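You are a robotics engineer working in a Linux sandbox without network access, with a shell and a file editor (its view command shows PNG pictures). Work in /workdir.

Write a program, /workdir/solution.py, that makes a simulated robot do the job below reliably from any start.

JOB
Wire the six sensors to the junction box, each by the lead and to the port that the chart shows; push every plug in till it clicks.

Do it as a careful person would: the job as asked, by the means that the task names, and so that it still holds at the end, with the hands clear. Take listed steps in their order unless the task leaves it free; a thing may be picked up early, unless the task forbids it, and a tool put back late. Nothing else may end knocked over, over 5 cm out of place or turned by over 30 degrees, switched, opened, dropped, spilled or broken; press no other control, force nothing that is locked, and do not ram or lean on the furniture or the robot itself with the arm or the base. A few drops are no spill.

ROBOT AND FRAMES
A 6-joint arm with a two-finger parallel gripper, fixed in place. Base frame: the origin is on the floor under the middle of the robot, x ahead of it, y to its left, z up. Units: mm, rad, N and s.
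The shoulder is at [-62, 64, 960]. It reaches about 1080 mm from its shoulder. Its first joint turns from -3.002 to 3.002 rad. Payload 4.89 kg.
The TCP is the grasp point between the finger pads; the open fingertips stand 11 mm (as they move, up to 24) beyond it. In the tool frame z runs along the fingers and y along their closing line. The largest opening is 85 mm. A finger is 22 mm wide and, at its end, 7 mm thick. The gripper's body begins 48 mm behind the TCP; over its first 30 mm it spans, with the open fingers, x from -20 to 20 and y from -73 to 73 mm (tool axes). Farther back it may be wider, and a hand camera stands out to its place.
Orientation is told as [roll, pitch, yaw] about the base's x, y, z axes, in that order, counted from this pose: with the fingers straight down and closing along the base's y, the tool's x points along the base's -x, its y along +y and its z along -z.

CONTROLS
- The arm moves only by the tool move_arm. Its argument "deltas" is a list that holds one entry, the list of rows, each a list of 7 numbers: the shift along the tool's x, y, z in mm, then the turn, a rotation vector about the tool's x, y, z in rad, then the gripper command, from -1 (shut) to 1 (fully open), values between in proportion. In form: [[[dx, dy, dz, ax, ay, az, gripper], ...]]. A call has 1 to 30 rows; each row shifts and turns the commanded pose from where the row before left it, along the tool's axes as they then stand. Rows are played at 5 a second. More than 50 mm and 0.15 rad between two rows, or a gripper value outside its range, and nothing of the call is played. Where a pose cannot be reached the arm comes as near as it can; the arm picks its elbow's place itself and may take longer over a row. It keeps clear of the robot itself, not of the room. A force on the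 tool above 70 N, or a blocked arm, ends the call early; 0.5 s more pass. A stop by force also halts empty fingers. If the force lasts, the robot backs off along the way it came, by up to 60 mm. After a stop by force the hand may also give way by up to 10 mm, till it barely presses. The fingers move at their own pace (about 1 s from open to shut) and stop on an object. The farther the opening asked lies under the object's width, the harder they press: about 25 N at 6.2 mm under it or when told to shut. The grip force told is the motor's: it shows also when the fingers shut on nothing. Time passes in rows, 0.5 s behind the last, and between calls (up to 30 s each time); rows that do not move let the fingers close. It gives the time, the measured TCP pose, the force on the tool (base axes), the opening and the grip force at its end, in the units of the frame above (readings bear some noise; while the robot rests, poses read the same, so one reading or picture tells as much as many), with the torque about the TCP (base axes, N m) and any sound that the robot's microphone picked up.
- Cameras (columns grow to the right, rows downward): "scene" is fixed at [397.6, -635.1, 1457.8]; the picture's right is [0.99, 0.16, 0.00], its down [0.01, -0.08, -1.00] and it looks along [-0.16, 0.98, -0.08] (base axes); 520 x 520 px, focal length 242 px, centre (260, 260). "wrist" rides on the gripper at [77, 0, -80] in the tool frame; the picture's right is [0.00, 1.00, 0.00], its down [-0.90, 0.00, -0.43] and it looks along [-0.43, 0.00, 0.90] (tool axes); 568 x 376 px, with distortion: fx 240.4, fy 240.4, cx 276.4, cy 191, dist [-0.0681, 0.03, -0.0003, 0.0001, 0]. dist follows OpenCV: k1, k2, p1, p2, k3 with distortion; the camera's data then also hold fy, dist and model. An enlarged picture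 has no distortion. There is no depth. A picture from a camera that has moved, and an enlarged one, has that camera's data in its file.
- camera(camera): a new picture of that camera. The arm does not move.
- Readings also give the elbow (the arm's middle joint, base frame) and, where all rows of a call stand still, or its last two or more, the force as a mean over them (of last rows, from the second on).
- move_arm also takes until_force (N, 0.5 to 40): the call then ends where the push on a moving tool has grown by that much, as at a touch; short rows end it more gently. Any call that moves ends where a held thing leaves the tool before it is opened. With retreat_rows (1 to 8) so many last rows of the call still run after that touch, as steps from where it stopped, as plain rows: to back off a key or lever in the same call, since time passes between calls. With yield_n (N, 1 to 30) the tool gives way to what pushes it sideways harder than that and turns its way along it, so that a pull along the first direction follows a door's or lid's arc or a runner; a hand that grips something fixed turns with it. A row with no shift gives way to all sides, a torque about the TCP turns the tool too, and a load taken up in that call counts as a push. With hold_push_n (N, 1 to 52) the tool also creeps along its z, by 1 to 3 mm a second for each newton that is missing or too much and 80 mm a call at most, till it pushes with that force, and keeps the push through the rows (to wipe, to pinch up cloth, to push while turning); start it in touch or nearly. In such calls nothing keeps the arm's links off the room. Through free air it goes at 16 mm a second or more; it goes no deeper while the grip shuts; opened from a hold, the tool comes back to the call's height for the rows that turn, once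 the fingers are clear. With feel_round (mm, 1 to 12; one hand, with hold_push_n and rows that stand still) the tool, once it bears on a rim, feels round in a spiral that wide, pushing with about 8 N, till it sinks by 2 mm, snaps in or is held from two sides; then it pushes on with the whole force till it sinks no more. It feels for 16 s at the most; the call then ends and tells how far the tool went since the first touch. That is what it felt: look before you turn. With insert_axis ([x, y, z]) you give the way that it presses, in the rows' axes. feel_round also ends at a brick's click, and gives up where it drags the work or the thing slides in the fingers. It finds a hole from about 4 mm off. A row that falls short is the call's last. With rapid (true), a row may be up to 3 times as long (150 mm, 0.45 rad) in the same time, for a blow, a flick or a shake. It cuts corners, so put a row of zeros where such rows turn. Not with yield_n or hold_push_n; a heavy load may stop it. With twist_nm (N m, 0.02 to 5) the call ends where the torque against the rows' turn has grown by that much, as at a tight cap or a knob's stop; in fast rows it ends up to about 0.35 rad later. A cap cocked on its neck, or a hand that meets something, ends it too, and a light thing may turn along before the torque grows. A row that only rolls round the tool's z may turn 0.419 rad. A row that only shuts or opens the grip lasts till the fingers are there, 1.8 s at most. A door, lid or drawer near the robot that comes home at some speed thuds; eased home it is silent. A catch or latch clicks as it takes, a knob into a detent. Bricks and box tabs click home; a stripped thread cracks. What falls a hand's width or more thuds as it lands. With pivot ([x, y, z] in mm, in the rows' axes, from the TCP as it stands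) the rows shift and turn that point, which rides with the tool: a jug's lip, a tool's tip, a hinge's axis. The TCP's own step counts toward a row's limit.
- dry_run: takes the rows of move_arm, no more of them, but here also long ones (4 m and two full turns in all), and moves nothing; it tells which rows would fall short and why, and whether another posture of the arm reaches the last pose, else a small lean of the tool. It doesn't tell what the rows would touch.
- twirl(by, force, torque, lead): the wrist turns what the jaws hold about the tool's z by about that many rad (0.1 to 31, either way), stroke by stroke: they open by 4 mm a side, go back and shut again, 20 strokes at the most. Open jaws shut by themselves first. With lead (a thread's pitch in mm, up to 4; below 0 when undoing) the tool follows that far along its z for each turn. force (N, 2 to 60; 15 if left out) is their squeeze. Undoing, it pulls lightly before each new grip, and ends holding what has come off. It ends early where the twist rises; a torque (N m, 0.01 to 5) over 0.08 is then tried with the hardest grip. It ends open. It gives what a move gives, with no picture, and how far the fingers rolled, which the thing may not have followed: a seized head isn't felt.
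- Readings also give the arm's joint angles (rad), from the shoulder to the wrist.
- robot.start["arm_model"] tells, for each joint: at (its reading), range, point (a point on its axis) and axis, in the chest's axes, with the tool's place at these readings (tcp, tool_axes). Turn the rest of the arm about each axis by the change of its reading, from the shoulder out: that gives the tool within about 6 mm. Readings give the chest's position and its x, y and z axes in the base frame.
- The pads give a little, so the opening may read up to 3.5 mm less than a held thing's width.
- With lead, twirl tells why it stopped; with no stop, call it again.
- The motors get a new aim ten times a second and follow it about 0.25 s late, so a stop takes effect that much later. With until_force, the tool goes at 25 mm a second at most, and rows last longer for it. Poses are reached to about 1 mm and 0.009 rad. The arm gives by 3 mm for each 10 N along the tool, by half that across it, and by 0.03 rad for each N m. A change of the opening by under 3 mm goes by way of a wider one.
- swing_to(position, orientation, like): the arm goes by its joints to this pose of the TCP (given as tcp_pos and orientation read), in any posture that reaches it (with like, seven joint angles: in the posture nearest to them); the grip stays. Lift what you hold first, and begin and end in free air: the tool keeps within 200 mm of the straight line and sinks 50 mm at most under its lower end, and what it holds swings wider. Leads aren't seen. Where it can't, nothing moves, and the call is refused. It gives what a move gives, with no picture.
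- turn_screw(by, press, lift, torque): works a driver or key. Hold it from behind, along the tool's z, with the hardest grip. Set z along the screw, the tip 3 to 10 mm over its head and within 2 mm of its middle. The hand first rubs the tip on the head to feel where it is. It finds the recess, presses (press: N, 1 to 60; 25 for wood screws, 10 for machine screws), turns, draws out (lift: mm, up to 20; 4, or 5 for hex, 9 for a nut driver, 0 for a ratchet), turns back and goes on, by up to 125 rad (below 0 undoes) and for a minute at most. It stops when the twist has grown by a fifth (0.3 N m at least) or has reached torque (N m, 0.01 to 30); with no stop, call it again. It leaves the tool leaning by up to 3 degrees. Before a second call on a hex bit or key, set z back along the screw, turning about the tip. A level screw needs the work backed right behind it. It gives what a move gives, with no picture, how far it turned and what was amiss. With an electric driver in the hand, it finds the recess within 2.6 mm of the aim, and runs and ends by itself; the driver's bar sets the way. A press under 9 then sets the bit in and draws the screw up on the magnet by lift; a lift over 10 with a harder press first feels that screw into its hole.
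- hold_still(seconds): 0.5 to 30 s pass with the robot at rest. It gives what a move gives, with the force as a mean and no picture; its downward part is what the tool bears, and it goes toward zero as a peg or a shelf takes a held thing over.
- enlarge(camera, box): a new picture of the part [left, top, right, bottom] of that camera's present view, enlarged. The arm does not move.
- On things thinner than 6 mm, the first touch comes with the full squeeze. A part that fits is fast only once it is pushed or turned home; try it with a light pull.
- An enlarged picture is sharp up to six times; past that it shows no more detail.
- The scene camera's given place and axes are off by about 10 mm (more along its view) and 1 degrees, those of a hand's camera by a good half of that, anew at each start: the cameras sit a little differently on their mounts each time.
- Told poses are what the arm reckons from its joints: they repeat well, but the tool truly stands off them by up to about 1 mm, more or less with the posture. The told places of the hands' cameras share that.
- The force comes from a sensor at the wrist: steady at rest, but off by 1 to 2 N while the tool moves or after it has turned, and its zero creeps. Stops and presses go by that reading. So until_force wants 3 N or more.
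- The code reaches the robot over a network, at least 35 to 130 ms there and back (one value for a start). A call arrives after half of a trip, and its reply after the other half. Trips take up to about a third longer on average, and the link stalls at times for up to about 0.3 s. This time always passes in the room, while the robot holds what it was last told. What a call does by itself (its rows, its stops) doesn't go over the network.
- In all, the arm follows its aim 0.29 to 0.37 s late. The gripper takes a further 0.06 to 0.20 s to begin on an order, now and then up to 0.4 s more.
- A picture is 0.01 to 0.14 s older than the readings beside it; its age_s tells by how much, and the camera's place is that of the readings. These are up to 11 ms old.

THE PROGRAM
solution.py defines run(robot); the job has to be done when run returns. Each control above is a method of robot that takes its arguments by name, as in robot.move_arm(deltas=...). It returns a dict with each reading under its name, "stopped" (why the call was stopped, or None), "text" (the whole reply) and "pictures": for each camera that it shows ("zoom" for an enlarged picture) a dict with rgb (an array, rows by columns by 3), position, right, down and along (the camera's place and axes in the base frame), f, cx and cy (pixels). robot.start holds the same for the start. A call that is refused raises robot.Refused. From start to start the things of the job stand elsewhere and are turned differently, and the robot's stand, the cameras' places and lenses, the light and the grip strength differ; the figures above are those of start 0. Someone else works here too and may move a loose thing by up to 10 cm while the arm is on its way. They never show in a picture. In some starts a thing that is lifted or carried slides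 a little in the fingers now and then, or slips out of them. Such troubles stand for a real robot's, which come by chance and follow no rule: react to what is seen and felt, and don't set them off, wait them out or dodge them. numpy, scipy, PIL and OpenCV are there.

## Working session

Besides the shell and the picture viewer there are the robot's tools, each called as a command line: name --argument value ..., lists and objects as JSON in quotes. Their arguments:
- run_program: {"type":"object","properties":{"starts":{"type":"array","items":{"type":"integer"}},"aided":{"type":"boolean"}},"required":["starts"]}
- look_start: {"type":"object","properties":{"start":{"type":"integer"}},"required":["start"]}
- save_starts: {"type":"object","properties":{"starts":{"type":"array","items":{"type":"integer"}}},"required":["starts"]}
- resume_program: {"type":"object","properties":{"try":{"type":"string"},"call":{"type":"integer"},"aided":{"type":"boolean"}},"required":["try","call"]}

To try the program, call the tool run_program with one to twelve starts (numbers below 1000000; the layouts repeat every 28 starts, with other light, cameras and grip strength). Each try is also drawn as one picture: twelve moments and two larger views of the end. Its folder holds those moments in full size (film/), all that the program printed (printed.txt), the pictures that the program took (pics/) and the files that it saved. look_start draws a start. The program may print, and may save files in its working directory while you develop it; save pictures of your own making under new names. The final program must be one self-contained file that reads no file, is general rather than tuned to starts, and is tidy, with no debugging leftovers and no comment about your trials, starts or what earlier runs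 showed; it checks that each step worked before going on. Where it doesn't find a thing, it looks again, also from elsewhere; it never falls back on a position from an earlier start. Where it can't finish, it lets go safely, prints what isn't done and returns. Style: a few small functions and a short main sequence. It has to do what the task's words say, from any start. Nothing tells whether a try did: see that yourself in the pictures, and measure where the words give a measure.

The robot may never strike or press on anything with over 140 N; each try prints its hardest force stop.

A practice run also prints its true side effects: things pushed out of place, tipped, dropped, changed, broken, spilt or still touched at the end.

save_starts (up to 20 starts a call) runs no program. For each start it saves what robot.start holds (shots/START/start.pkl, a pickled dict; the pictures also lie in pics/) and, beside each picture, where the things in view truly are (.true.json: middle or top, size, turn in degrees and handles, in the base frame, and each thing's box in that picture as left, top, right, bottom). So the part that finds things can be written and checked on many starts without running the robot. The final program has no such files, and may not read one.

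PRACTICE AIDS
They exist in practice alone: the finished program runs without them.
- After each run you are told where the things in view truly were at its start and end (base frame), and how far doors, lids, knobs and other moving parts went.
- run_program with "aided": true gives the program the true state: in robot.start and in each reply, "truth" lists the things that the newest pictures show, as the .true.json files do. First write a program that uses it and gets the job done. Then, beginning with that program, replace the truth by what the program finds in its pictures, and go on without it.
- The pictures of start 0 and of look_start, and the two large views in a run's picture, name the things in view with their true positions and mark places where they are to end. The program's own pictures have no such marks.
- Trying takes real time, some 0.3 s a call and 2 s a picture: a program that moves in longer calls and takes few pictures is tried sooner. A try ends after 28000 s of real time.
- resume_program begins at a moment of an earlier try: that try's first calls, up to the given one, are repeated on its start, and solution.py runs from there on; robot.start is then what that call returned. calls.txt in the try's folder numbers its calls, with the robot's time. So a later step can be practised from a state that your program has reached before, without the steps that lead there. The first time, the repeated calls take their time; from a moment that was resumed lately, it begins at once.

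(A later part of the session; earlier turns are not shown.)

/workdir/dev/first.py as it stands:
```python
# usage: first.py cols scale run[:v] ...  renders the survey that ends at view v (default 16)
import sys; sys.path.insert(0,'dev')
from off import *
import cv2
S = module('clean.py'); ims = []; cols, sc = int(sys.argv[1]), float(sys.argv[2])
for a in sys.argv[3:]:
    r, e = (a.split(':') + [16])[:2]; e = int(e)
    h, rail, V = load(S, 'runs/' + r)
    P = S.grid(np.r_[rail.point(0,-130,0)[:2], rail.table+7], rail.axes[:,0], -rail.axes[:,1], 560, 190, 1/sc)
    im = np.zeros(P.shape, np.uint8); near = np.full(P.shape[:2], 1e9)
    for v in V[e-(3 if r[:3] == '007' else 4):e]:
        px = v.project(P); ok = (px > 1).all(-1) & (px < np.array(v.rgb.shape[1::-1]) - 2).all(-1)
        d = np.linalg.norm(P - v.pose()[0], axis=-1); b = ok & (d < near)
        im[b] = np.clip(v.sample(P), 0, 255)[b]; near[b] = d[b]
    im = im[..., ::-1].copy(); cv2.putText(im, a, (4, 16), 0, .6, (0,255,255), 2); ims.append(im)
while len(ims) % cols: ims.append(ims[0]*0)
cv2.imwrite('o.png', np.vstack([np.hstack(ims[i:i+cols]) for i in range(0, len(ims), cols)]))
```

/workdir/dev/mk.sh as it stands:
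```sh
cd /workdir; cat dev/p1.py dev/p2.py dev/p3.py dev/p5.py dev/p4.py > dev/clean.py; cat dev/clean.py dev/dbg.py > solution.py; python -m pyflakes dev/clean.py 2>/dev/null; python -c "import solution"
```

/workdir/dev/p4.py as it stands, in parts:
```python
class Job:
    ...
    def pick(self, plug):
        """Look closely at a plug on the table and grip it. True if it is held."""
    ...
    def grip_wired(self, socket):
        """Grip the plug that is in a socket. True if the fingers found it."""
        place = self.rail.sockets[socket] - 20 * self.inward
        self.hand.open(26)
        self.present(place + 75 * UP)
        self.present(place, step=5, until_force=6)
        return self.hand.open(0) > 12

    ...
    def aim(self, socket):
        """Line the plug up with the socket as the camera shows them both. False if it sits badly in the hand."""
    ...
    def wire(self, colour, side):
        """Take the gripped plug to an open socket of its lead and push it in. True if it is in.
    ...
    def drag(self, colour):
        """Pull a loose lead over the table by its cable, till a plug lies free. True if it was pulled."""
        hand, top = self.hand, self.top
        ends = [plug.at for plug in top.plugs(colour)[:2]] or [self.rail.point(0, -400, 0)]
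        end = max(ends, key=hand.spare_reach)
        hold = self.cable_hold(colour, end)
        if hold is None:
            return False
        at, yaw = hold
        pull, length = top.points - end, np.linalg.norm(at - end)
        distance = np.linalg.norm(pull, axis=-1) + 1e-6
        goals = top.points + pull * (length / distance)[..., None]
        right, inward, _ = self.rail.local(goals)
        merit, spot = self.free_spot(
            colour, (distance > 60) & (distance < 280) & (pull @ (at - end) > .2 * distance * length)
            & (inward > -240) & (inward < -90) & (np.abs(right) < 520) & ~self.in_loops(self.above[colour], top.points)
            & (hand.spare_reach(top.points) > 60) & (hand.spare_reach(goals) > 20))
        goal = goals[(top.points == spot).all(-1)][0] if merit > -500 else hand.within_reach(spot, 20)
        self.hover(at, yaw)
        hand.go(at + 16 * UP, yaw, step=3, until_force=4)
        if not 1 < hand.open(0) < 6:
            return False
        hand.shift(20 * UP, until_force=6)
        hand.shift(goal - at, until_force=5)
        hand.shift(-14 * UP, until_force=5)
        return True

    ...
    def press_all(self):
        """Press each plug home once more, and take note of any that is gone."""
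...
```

```bash
cd /workdir && sed -i 's/(distance < 280)/(distance < 330)/' dev/p4.py && sh dev/mk.sh
```

```text
(no output)
```

run_program --starts '[2,3,9,4]' --aided true

```text
start 2: the program ran to its end; ended at 1322 s after 504 calls; force stops 0; side effects: none; picture: runs/013_start2/film.png
truly, at the start (base frame, mm): red sensor lead middle [734.0, 523.0, 743.0]; red sensor plug middle [839.0, 471.0, 747.0], turned -90.0 degrees; red sensor plug middle [876.0, 514.0, 747.0], turned 18.0 degrees; yellow sensor lead middle [282.0, 567.0, 744.0]; yellow sensor plug middle [428.0, 560.0, 747.0], turned 100.0 degrees; yellow sensor plug middle [379.0, 657.0, 747.0], turned 114.0 degrees; blue sensor lead middle [114.0, 510.0, 743.0]; green sensor lead middle [212.0, 550.0, 744.0]; white sensor lead middle [457.0, 451.0, 743.0]; white sensor plug middle [326.0, 453.0, 747.0], turned -103.0 degrees; white sensor plug middle [336.0, 502.0, 747.0], turned -102.0 degrees; purple sensor lead middle [721.0, 542.0, 744.0]; purple sensor plug middle [590.0, 514.0, 747.0], turned -3.0 degrees; purple sensor plug middle [595.0, 582.0, 747.0], turned -87.0 degrees
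truly, at the end (base frame, mm): red sensor lead middle [262.0, 578.0, 764.0]; red sensor plug middle [400.0, 666.0, 785.0], turned -178.0 degrees; red sensor plug middle [125.0, 666.0, 785.0], turned -180.0 degrees; yellow sensor lead middle [246.0, 543.0, 762.0]; yellow sensor plug middle [185.0, 666.0, 785.0], turned -1.0 degrees; yellow sensor plug middle [320.0, 666.0, 785.0], turned -30.0 degrees; blue sensor lead middle [367.0, 556.0, 757.0]; blue sensor plug middle [440.0, 666.0, 785.0], turned 1.0 degrees; blue sensor plug middle [245.0, 666.0, 785.0], turned 3.0 degrees; green sensor lead middle [493.0, 558.0, 759.0]; green sensor plug middle [360.0, 666.0, 785.0], turned 2.0 degrees; green sensor plug middle [595.0, 666.0, 785.0], turned 179.0 degrees; white sensor lead middle [617.0, 552.0, 758.0]; white sensor plug middle [520.0, 666.0, 785.0], turned -12.0 degrees; white sensor plug middle [655.0, 666.0, 785.0], turned -124.0 degrees; purple sensor lead middle [609.0, 556.0, 759.0]
wired 12 steps 18 drag 6 fail 0 unplug 0 feel 0 pops 0 thuds 0

start 3: the program ran to its end; ended at 1253 s after 489 calls; force stops 0; side effects: none; picture: runs/013_start3/film.png
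truly, at the start (base frame, mm): red sensor lead middle [807.0, 389.0, 745.0]; yellow sensor lead middle [384.0, 579.0, 743.0]; yellow sensor plug middle [496.0, 511.0, 747.0], turned -110.0 degrees; yellow sensor plug middle [513.0, 558.0, 747.0], turned -111.0 degrees; blue sensor lead middle [83.0, 414.0, 744.0]; blue sensor plug middle [207.0, 422.0, 747.0], turned 101.0 degrees; blue sensor plug middle [212.0, 458.0, 747.0], turned 81.0 degrees; green sensor lead middle [98.0, 444.0, 744.0]; green sensor plug middle [-26.0, 486.0, 747.0], turned 36.0 degrees; green sensor plug middle [-2.0, 528.0, 747.0], turned -119.0 degrees; white sensor lead middle [472.0, 458.0, 743.0]; white sensor plug middle [358.0, 406.0, 747.0], turned -67.0 degrees; white sensor plug middle [338.0, 452.0, 747.0], turned -67.0 degrees; purple sensor lead middle [709.0, 491.0, 743.0]; purple sensor plug middle [578.0, 487.0, 747.0], turned -97.0 degrees; purple sensor plug middle [586.0, 536.0, 747.0], turned -102.0 degrees
truly, at the end (base frame, mm): red sensor lead middle [264.0, 512.0, 772.0]; red sensor plug middle [400.0, 616.0, 785.0], turned -178.0 degrees; red sensor plug middle [125.0, 616.0, 785.0], turned 0.0 degrees; yellow sensor lead middle [248.0, 494.0, 759.0]; yellow sensor plug middle [320.0, 616.0, 785.0], turned 170.0 degrees; yellow sensor plug middle [185.0, 616.0, 785.0], turned 180.0 degrees; blue sensor lead middle [337.0, 500.0, 757.0]; blue sensor plug middle [440.0, 616.0, 785.0], turned 0.0 degrees; blue sensor plug middle [245.0, 616.0, 785.0], turned -176.0 degrees; green sensor lead middle [477.0, 504.0, 761.0]; green sensor plug middle [360.0, 616.0, 785.0], turned -1.0 degrees; green sensor plug middle [595.0, 616.0, 785.0], turned -122.0 degrees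; white sensor lead middle [577.0, 495.0, 759.0]; white sensor plug middle [520.0, 616.0, 785.0], turned -1.0 degrees; white sensor plug middle [655.0, 616.0, 785.0], turned 176.0 degrees; purple sensor lead middle [596.0, 504.0, 761.0]
wired 12 steps 17 drag 4 fail 1 unplug 0 feel 0 pops 0 thuds 1

start 9: the program ran to its end; ended at 1825 s after 744 calls; force stops 0; side effects: sw red lead a on the floor; sw red lead b on the floor; picture: runs/013_start9/film.png
truly, at the start (base frame, mm): red sensor lead middle [471.0, 528.0, 743.0]; red sensor plug middle [583.0, 460.0, 747.0], turned 70.0 degrees; red sensor plug middle [601.0, 507.0, 747.0], turned 70.0 degrees; yellow sensor lead middle [186.0, 604.0, 743.0]; yellow sensor plug middle [304.0, 583.0, 747.0], turned -107.0 degrees; yellow sensor plug middle [318.0, 631.0, 747.0], turned -107.0 degrees; blue sensor lead middle [5.0, 472.0, 743.0]; blue sensor plug middle [136.0, 457.0, 747.0], turned 94.0 degrees; blue sensor plug middle [133.0, 506.0, 747.0], turned 95.0 degrees; green sensor lead middle [16.0, 667.0, 743.0]; green sensor plug middle [-97.0, 661.0, 747.0], turned -73.0 degrees; green sensor plug middle [-112.0, 709.0, 747.0], turned -73.0 degrees; white sensor lead middle [380.0, 460.0, 743.0]; white sensor plug middle [249.0, 471.0, 747.0], turned -106.0 degrees; white sensor plug middle [263.0, 519.0, 747.0], turned -106.0 degrees; purple sensor lead middle [561.0, 531.0, 743.0]
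truly, at the end (base frame, mm): yellow sensor lead middle [181.0, 550.0, 762.0]; yellow sensor plug middle [220.0, 666.0, 785.0], turned 9.0 degrees; yellow sensor plug middle [85.0, 666.0, 785.0], turned -180.0 degrees; blue sensor lead middle [241.0, 548.0, 761.0]; blue sensor plug middle [340.0, 666.0, 785.0], turned 0.0 degrees; blue sensor plug middle [145.0, 666.0, 785.0], turned -178.0 degrees; green sensor lead middle [364.0, 558.0, 764.0]; green sensor plug middle [260.0, 666.0, 785.0], turned 4.0 degrees; green sensor plug middle [495.0, 666.0, 785.0], turned 179.0 degrees; white sensor lead middle [475.0, 548.0, 773.0]; white sensor plug middle [555.0, 666.0, 785.0], turned -152.0 degrees; white sensor plug middle [420.0, 666.0, 785.0], turned -180.0 degrees; purple sensor lead middle [495.0, 554.0, 760.0]; purple sensor plug middle [380.0, 666.0, 785.0], turned 1.0 degrees; purple sensor plug middle [615.0, 666.0, 785.0], turned 177.0 degrees; wiring chart middle [416.0, 897.0, 873.0], turned -1.0 degrees
wired 10 steps 40 drag 13 fail 23 unplug 1 feel 0 pops 1 thuds 2

start 4: the program ran to its end; ended at 1056 s after 408 calls; force stops 0; side effects: none; picture: runs/013_start4/film.png
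truly, at the start (base frame, mm): red sensor lead middle [691.0, 535.0, 743.0]; red sensor plug middle [813.0, 487.0, 747.0], turned 80.0 degrees; red sensor plug middle [823.0, 536.0, 747.0], turned 80.0 degrees; yellow sensor lead middle [382.0, 549.0, 743.0]; yellow sensor plug middle [503.0, 601.0, 747.0], turned 41.0 degrees; yellow sensor plug middle [476.0, 642.0, 747.0], turned -56.0 degrees; blue sensor lead middle [12.0, 468.0, 742.0]; blue sensor plug middle [139.0, 505.0, 747.0], turned -62.0 degrees; blue sensor plug middle [115.0, 550.0, 747.0], turned -62.0 degrees; green sensor lead middle [154.0, 582.0, 743.0]; green sensor plug middle [20.0, 574.0, 747.0], turned -111.0 degrees; green sensor plug middle [37.0, 621.0, 747.0], turned -111.0 degrees; white sensor lead middle [458.0, 538.0, 743.0]; white sensor plug middle [330.0, 511.0, 747.0], turned 81.0 degrees; white sensor plug middle [329.0, 563.0, 747.0], turned -88.0 degrees; purple sensor lead middle [775.0, 640.0, 743.0]
truly, at the end (base frame, mm): red sensor lead middle [218.0, 611.0, 764.0]; red sensor plug middle [350.0, 716.0, 785.0], turned -150.0 degrees; red sensor plug middle [75.0, 716.0, 785.0], turned -179.0 degrees; yellow sensor lead middle [194.0, 594.0, 760.0]; yellow sensor plug middle [270.0, 716.0, 785.0], turned -136.0 degrees; yellow sensor plug middle [135.0, 716.0, 785.0], turned -3.0 degrees; blue sensor lead middle [294.0, 598.0, 760.0]; blue sensor plug middle [390.0, 716.0, 785.0], turned -1.0 degrees; blue sensor plug middle [195.0, 716.0, 785.0], turned -179.0 degrees; green sensor lead middle [439.0, 607.0, 759.0]; green sensor plug middle [310.0, 716.0, 785.0], turned 9.0 degrees; green sensor plug middle [545.0, 716.0, 785.0], turned 37.0 degrees; white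 sensor lead middle [540.0, 594.0, 757.0]; white sensor plug middle [470.0, 716.0, 785.0], turned 2.0 degrees; white sensor plug middle [605.0, 716.0, 785.0], turned 18.0 degrees; purple sensor lead middle [546.0, 603.0, 762.0]
wired 12 steps 12 drag 0 fail 0 unplug 0 feel 0 pops 0 thuds 0
```

```bash
cd /workdir; cat > dev/ev.sh <<'E'
# short event list: only what is out of the ordinary, plus choices
for r in "$@"; do echo == $r; grep -v "push_home.*snap\|chart\|\] pick.*-> True\|aim.*True\|seat.*pitch -\?[0-3] \|grip_wired.*True\|press_all.*row\|wire.*True" runs/$r/events.txt | sed 's/stopped in row/row/; s/ gap [0-9.]* Fmax 0.0//; s/choose  -> //; s/  */ /g' | cut -c1-170; done
E
sh dev/ev.sh 013_start9 | head -75; sh dev/ev.sh 013_start3 013_start2
```

```text
== 013_start9
[v16 t39] yellow +1[-15. -99.]/-105 s1.15
[v17 t54] plan [-459. -119.]
[v17 t67] carry [ -16.6 -110.8 247.5] F [5. 0.5 3.1] gap 13.2 row 8: F much a 
[v17 t80] wire yellow 1.00 -> False gap 13.2 Fmax 6.2
[v21 t90] purple +1[118. -99.]/78 s1.20
[v22 t104] plan [ -14. -144.]
[v27 t178] purple +0[ -3. -132.]/72 s1.20
[v33 t220] white -1[ -69. -211.]/74 s1.13
[v34 t234] plan [ 372. -211.]
[v39 t316] white +0[ 296. -241.]/-88 s1.14
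[v40 t329] pick [ 295.5 -240.6 -11.1] F [-0.2 0.2 0.8] gap 23.5 row 11: F much 
[v40 t329] pick +0[ 296. -241.]/-88 s1.14 -> False
[v44 t338] white +0[ 296. -241.]/-87 s1.14
[v45 t352] pick [ 296.9 -239.4 -12.1] F [-0.2 0.1 0.7] gap 24.3 row 12: F much 
[v45 t352] pick +0[ 296. -241.]/-87 s1.14 -> False
[v49 t362] white None
[v49 t378] unplug [100.2 -71.4 18.4] F [ 0.1 0.6 -0.6] gap 13.2 pop None 
[v49 t378] unplug 8 -> True gap 13.2 Fmax 0.9
[v49 t378] plan [ -69. -189.]
[v54 t450] white +0[ -32. -189.]/88 s1.14
[v60 t496] green +1[-433. 27.]/106 s1.21
[v61 t511] plan [ -74. -189.]
[v66 t592] green +0[ -64. -174.]/90 s1.10
[v72 t633] blue +1[-184. -226.]/-86 s1.20
[v73 t647] plan [-339. -110.]
[v73 t663] carry [-184.9 -156.2 308.5] F [4.9 0.9 3.6] gap 13.2 row 8: F much a 
[v73 t678] wire blue 1.00 -> False gap 13.2 Fmax 6.4
[v77 t688] red +1[ 263. -221.]/-111 s1.19
[v78 t702] plan [-380. -110.]
[v78 t715] carry [ 255.1 -181.7 233.5] F [5.1 0.4 3.3] gap 13.2 row 7: F much a 
[v78 t727] wire red 1.00 -> False gap 13.2 Fmax 6.0
[v82 t737] blue +1[-182. -222.]/-80 s1.18
[v83 t751] plan [-339. -110.]
[v83 t767] carry [-181.8 -149.1 327.2] F [5. 0.6 3.7] gap 14.0 row 8: F much a 
[v83 t784] wire blue 1.00 -> False gap 14.0 Fmax 6.3
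[v87 t793] red +1[ 266. -222.]/-106 s1.20
[v88 t808] plan [-374. -115.]
[v88 t821] carry [ 257.1 -178. 256.5] F [5.6 1.4 3.6] gap 13.2 row 8: F much a 
[v88 t834] wire red 1.00 -> False gap 13.2 Fmax 6.6
[v92 t844] blue None
[v92 t857] drag [-242.2 -181.4 -21.2] F [-0.4 -0.2 0.2] gap 24.0 row 25: F much 
[v92 t874] drag blue -> True gap 2.7 Fmax 0.9
[v96 t883] blue +1[-307. -227.]/-77 s1.16
[v97 t897] plan [-339. -127.]
[v97 t915] carry [-307.3 -145.3 350. ] F [5.3 0.6 3.2] gap 14.0 row 8: F much a 
[v97 t932] wire blue 1.00 -> False gap 13.5 Fmax 5.9
[v101 t941] yellow None
[v101 t967] drag yellow -> True gap 3.2 Fmax 1.0
[v105 t976] yellow +1[ -96. -191.]/-114 s1.18
[v106 t991] plan [-255. -158.]
[v106 t1004] carry [ -98.6 -154. 242.8] F [5.3 0.8 3.9] gap 13.2 row 8: F much a 
[v106 t1016] wire yellow 1.00 -> False gap 13.2 Fmax 6.5
[v110 t1027] yellow +1[ -93. -190.]/-111 s1.19
[v111 t1041] plan [-255. -159.]
[v111 t1054] carry [ -94.8 -155. 241.5] F [5.1 1.1 3.5] gap 13.5 row 8: F much a 
[v111 t1066] wire yellow 1.00 -> False gap 13.5 Fmax 6.3
[v115 t1077] yellow None
[v115 t1102] drag yellow -> True gap 3.2 Fmax 0.6
[v119 t1111] yellow -1[-155. -122.]/-114 s1.19
[v120 t1126] plan [ -53. -200.]
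[v120 t1138] carry [-156. -121.3 228.8] F [5.4 0.7 3.8] gap 13.2 row 8: F much a 
[v120 t1150] wire yellow -1.00 -> False gap 13.2 Fmax 6.1
[v124 t1161] yellow +1[-141. -174.]/-107 s1.20
[v125 t1176] plan [-325. -123.]
[v125 t1188] carry [-143.2 -149.9 224.2] F [4.5 0.5 3.4] gap 13.2 row 7: F much a 
[v125 t1199] wire yellow 1.00 -> False gap 13.2 Fmax 5.7
[v129 t1210] yellow None
[v129 t1237] drag yellow -> True gap 3.2 Fmax 1.1
[v133 t1247] blue +1[-309. -229.]/-55 s1.16
[v134 t1262] plan [-149. -161.]
[v139 t1333] blue +0[-123. -157.]/35 s1.19
[v145 t1373] red None
[v145 t1385] drag [ 220.6 -216.4 -21.3] F [0.2 0.4 0.3] gap 24.0 row 25: F much 
[v145 t1402] drag red -> True gap 2.4 Fmax 0.9
== 013_start3
[v16 t42] purple -1[ 157. -146.]/83 s1.18
[v17 t58] plan [ 292. -187.]
[v22 t130] purple +0[ 215. -216.]/-74 s1.18
[v28 t179] white +1[ -80. -180.]/113 s1.08
[v29 t196] plan [ 10. -200.]
[v34 t267] white +0[ 35. -192.]/79 s1.15
[v40 t313] blue -1[-207. -174.]/-81 s1.17
[v41 t328] plan [ -20. -176.]
[v46 t402] blue +0[-115. -166.]/43 s1.15
[v48 t432] seat [-2.7 0.6 20.1] pitch 4 clear 1.83
[v52 t451] yellow +1[ 73. -121.]/-110 s1.07
[v53 t466] plan [-459. -159.]
[v58 t560] yellow +0[-428. -151.]/78 s1.17
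[v64 t611] green +1[-319. -115.]/83 s1.19
[v65 t626] plan [ 1. -204.]
[v70 t706] green +0[ 30. -202.]/62 s1.18
[v76 t752] red None
[v76 t766] drag [ 379.6 -232.7 -18.9] F [ 0.1 -0.1 2.1] gap 23.9 row 25: F much 
[v76 t779] drag red -> True gap 2.8 Fmax 1.2
[v80 t789] red None
[v80 t814] drag red -> True gap 3.1 Fmax 1.2
[v84 t824] red None
[v84 t857] drag red -> True gap 2.8 Fmax 1.7
[v88 t867] red None
[v88 t880] drag [-100.8 -248. -18.5] F [0.1 0.3 1.7] gap 23.9 row 24: F much 
[v88 t901] drag red -> True gap 2.8 Fmax 1.6
[v92 t911] red +1[-306. -189.]/-107 s1.14
[v93 t927] plan [-332. -137.]
[v93 t933] carry [-307.2 -182.9 90. ] F [0.6 0.3 0.5] gap 0.0 thud row 2: the held thing left the tool; the commande 
[v93 t933] wire red 1.00 -> False gap 0.0 Fmax 0.8
[v97 t944] red +1[-283. -200.]/-106 s1.17
[v98 t960] plan [-380. -164.]
[v103 t1036] red +0[-347. -168.]/72 s1.18
== 013_start2
[v16 t40] purple +1[ 174. -101.]/92 s1.20
[v17 t56] plan [ 53. -143.]
[v22 t128] purple +0[ 81. -135.]/62 s1.16
[v28 t171] white +1[ -82. -181.]/77 s1.14
[v29 t186] plan [ 15. -201.]
[v34 t256] white +0[ 51. -196.]/67 s1.19
[v40 t302] green -1[-336. -168.]/92 s1.23
[v41 t317] plan [ 96. -203.]
[v46 t400] green +0[ 78. -200.]/-62 s1.15
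[v52 t445] blue -1[-183. -161.]/-99 s1.21
[v53 t460] plan [ -20. -203.]
[v58 t533] blue +0[ -41. -201.]/-60 s1.19
[v64 t577] red +1[ 411. -234.]/-96 s1.20
[v65 t593] plan [-380. -201.]
[v70 t690] red +0[-366. -237.]/99 s1.20
[v76 t737] yellow None
[v76 t750] drag [-269.3 -156.5 -20.7] F [0.1 0.4 0.2] gap 23.8 row 25: F much 
[v76 t767] drag yellow -> True gap 3.2 Fmax 1.1
[v80 t778] yellow None
[v80 t792] drag [-386.9 -186.9 -20.5] F [ 0.2 -0.5 0.7] gap 24.5 row 25: F much 
[v80 t804] drag yellow -> True gap 2.9 Fmax 1.0
[v84 t814] yellow None
[v84 t829] drag [-521.6 -149. -20.7] F [-0.2 0.1 0.8] gap 24.1 row 25: F much 
[v84 t872] drag yellow -> True gap 2.9 Fmax 1.1
[v88 t883] yellow None
[v88 t909] drag yellow -> True gap 2.9 Fmax 1.8
[v92 t919] yellow None
[v92 t933] drag [ 292. -224. -20.8] F [0.1 0.7 0.3] gap 24.1 row 25: F much 
[v92 t945] drag yellow -> True gap 2.9 Fmax 1.4
[v96 t955] yellow None
[v96 t969] drag [ 299.4 -113.3 -16.9] F [0.5 1.2 2.4] gap 24.1 row 24: F much 
[v96 t981] drag yellow -> True gap 3.2 Fmax 0.9
[v100 t990] yellow -1[ 357. -188.]/-32 s1.21
[v101 t1006] plan [-444. -159.]
[v106 t1104] yellow +0[-439. -144.]/73 s1.19
```

```bash
cd /workdir && sh dev/ev.sh 013_start9 | sed -n '76,100p'; python dev/first.py 3 0.42 013_start9:145 013_start9:149 013_start9:153 013_start3:76 013_start3:80 013_start3:84 013_start3:88 013_start3:92 013_start9:39 013_start2:76 013_start2:80 013_start2:84 013_start2:88 013_start2:92 013_start2:96
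```

```text
[v149 t1412] red +1[ -42. -260.]/-153 s1.16
[v150 t1427] plan [-329. -203.]
[v150 t1438] carry [ -43.3 -207.1 196.1] F [5.5 1.4 3.1] gap 14.0 row 8: F much a 
[v150 t1449] wire red 1.00 -> False gap 14.0 Fmax 5.9
[v154 t1460] red +1[ -52. -261.]/-65 s1.17
[v155 t1467] pick +1[ -52. -261.]/-65 s1.17 -> False
[v159 t1477] yellow +1[-226. -141.]/-116 s1.20
[v160 t1492] plan [-426. -161.]
[v160 t1504] carry [-226.2 -130.7 227.2] F [5.1 0.8 3. ] gap 13.2 row 8: F much a 
[v160 t1516] wire yellow 1.00 -> False gap 13.2 Fmax 5.8
[v164 t1526] red None
[v164 t1540] drag red -> False gap 0.0 Fmax 1.0
[v168 t1550] yellow -1[-285. -111.]/-55 s1.19
[v169 t1563] plan [-459. -159.]
[v174 t1639] yellow +0[-369. -154.]/61 s1.21
[v180 t1683] red None
[v180 t1712] drag red -> True gap 2.7 Fmax 1.9
[v184 t1722] red +0[-192. -183.]/-46 s1.16
[v185 t1734] plan [-380. -159.]
[v185 t1751] carry [-193.7 -135.2 349.2] F [ 2.7 -1. -2.3] gap 14.0 row 8: F much a 
[v185 t1768] wire red 0.00 -> False gap 13.5 Fmax 3.8
[v185 t1770] open [-193.5 -184.9 -15.1] F [ 0.1 -0.1 -0.1] gap 26.5 thud, thud None 
[v189 t1777] red None
[v189 t1777] drag red -> False
[v193 t1785] red None
```

View /workdir/o.png

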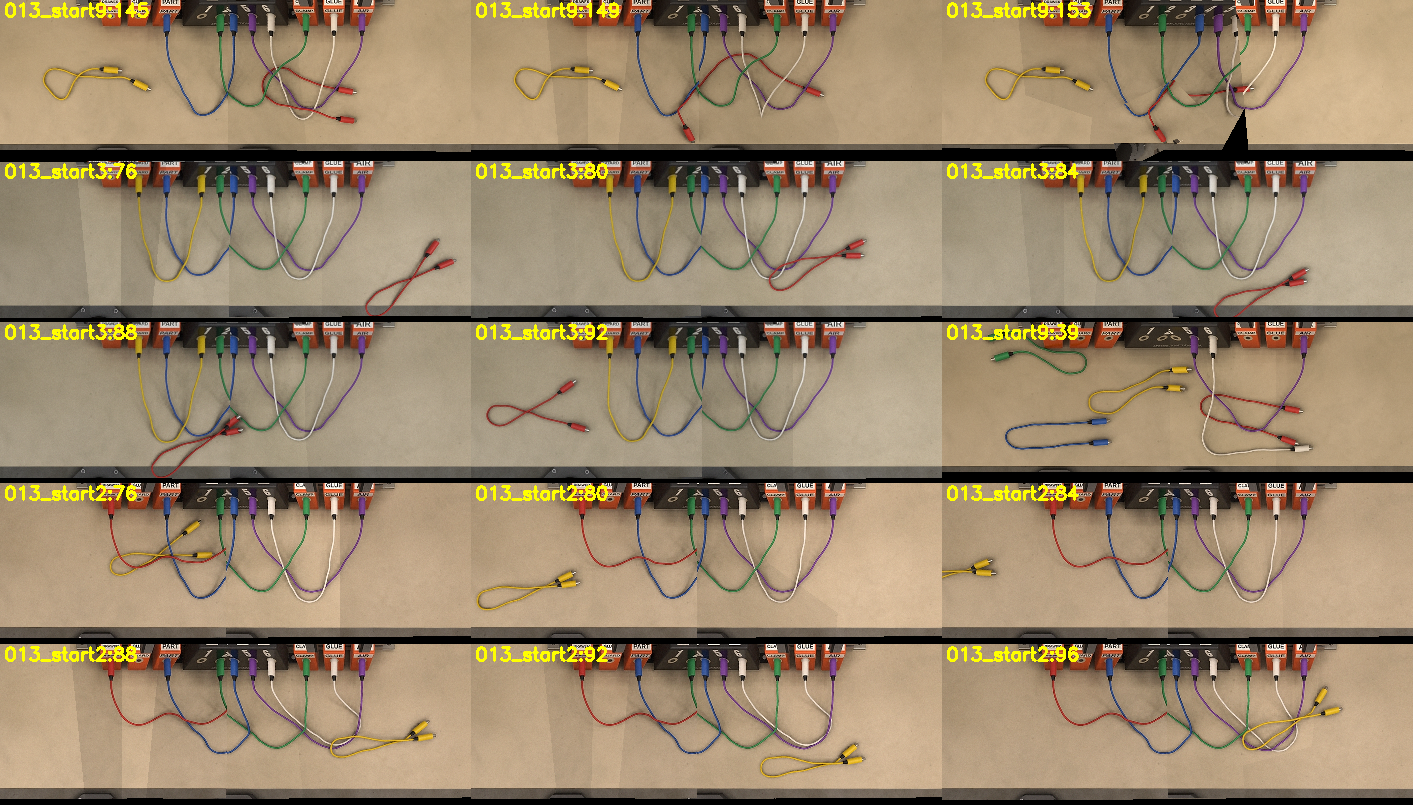

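```bash
cd /workdir
for r in 013_start9 013_start3 013_start2 013_start4; do echo $r; grep "\] aim" runs/$r/events.txt | sed 's/.*Fmax//' | tr '\n' ' '; echo; done
cat > solution.py <<'E'
import numpy as np
def run(robot):
    Z = [0, 0, 0, 0, 0, 0, 1]
    def go(row, n, rest=0, tag='', **o):
        r = robot.move_arm(deltas=[[row + [1]] * n + [Z] * rest], **o)
        print(tag, r['wrist_force'], 't', r['time_s'], 'STOP' if r['stopped'] else '', end=' | ')
    go([0, 30, 0, 0, 0, 0], 6, 2, 'side'); go([0] * 6, 3, 0, 'rest'); print()
    for s in (-1, 1):
        for k in range(4): go([0, 0, 0, 0, 0, s * .13], 4, 0, 'turn%d' % s)
        go([0] * 6, 3, 0, 'rest'); go([0] * 6, 15, 0, 'rest'); print()
    for s in (-1, 1):
        for k in range(3): go([0, 0, s * 20, 0, 0, s * .13], 4, 2, 'both%d' % s, until_force=30)
        go([0] * 6, 3, 0, 'rest'); print()
    for s in (-1, 1):
        go([0, 0, s * 20, 0, 0, 0], 10, 2, 'z%d' % s, until_force=3); print()
E
```

```text
013_start9
 3.7  3.8  3.7  0.9  3.9  4.3  3.6  4.9  2.3  5.1  3.9 
013_start3
 1.0  1.8  1.5  1.0  1.6  0.8  1.9  1.1  1.0  1.3  1.6  0.8 
013_start2
 1.5  1.3  1.4  1.0  1.1  2.5  3.7  1.3  2.9  1.3  1.0  0.9 
013_start4
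 1.2  1.0  1.0  1.3  1.4  1.1  1.0  1.1  1.4  1.3  0.9  0.8 
```

run_program --starts '[9]' --aided true

```text
start 9: the program ran to its end; ended at 71 s after 24 calls; force stops 0; side effects: none; picture: runs/014_start9/film.png
truly, at the start (base frame, mm): red sensor lead middle [471.0, 528.0, 743.0]; red sensor plug middle [583.0, 460.0, 747.0], turned 70.0 degrees; red sensor plug middle [601.0, 507.0, 747.0], turned 70.0 degrees; yellow sensor lead middle [186.0, 604.0, 743.0]; yellow sensor plug middle [304.0, 583.0, 747.0], turned -107.0 degrees; yellow sensor plug middle [318.0, 631.0, 747.0], turned -107.0 degrees; blue sensor lead middle [5.0, 472.0, 743.0]; blue sensor plug middle [136.0, 457.0, 747.0], turned 94.0 degrees; blue sensor plug middle [133.0, 506.0, 747.0], turned 95.0 degrees; green sensor lead middle [16.0, 667.0, 743.0]; green sensor plug middle [-97.0, 661.0, 747.0], turned -73.0 degrees; green sensor plug middle [-112.0, 709.0, 747.0], turned -73.0 degrees; white sensor lead middle [380.0, 460.0, 743.0]; white sensor plug middle [249.0, 471.0, 747.0], turned -106.0 degrees; white sensor plug middle [263.0, 519.0, 747.0], turned -106.0 degrees; purple sensor lead middle [561.0, 531.0, 743.0]
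truly, at the end (base frame, mm): red sensor lead middle [471.0, 528.0, 743.0]; red sensor plug middle [583.0, 460.0, 747.0], turned 70.0 degrees; red sensor plug middle [601.0, 507.0, 747.0], turned 70.0 degrees; yellow sensor lead middle [186.0, 604.0, 743.0]; yellow sensor plug middle [304.0, 583.0, 747.0], turned -107.0 degrees; yellow sensor plug middle [318.0, 631.0, 747.0], turned -107.0 degrees; blue sensor lead middle [5.0, 472.0, 743.0]; blue sensor plug middle [136.0, 457.0, 747.0], turned 94.0 degrees; blue sensor plug middle [133.0, 506.0, 747.0], turned 95.0 degrees; green sensor lead middle [16.0, 667.0, 743.0]; green sensor plug middle [-97.0, 661.0, 747.0], turned -73.0 degrees; green sensor plug middle [-112.0, 709.0, 747.0], turned -73.0 degrees; white sensor lead middle [380.0, 460.0, 743.0]; white sensor plug middle [249.0, 471.0, 747.0], turned -106.0 degrees; white sensor plug middle [263.0, 519.0, 747.0], turned -106.0 degrees; purple sensor lead middle [561.0, 531.0, 743.0]
side [0.0, -0.1, 0.0] t 2.2  | rest [0.2, -0.2, 0.1] t 3.5  | 
turn-1 [3.1, 0.4, 1.5] t 4.9  | turn-1 [5.5, 0.4, 3.4] t 6.4  | turn-1 [7.9, 1.2, 4.9] t 7.8  | turn-1 [9.9, 1.1, 5.7] t 9.3  | rest [9.9, 0.8, 5.9] t 10.5  | rest [9.9, 1.0, 5.7] t 14.1  | 
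turn1 [8.2, 1.1, 4.6] t 15.6  | turn1 [5.5, 0.9, 3.2] t 17.0  | turn1 [3.1, 0.2, 1.7] t 18.5  | turn1 [-0.4, 0.0, 0.2] t 19.9  | rest [-0.3, 0.1, 0.2] t 21.2  | rest [-0.2, 0.1, 0.3] t 24.8  | 
both-1 [3.4, 0.3, 1.4] t 29.1  | both-1 [2.7, 0.4, 1.3] t 33.3  | both-1 [2.5, 0.3, 1.8] t 37.6  | rest [2.5, 0.2, 1.6] t 38.8  | 
both1 [-2.4, -0.2, -0.5] t 43.0  | both1 [-2.9, -0.3, -1.8] t 47.3  | both1 [-2.6, -0.6, -1.5] t 51.5  | rest [-2.6, -0.5, -1.7] t 52.8  | 
z-1 [-0.1, -0.1, -1.0] t 61.8  | 
z1 [0.2, -0.2, 1.0] t 70.9  |
```

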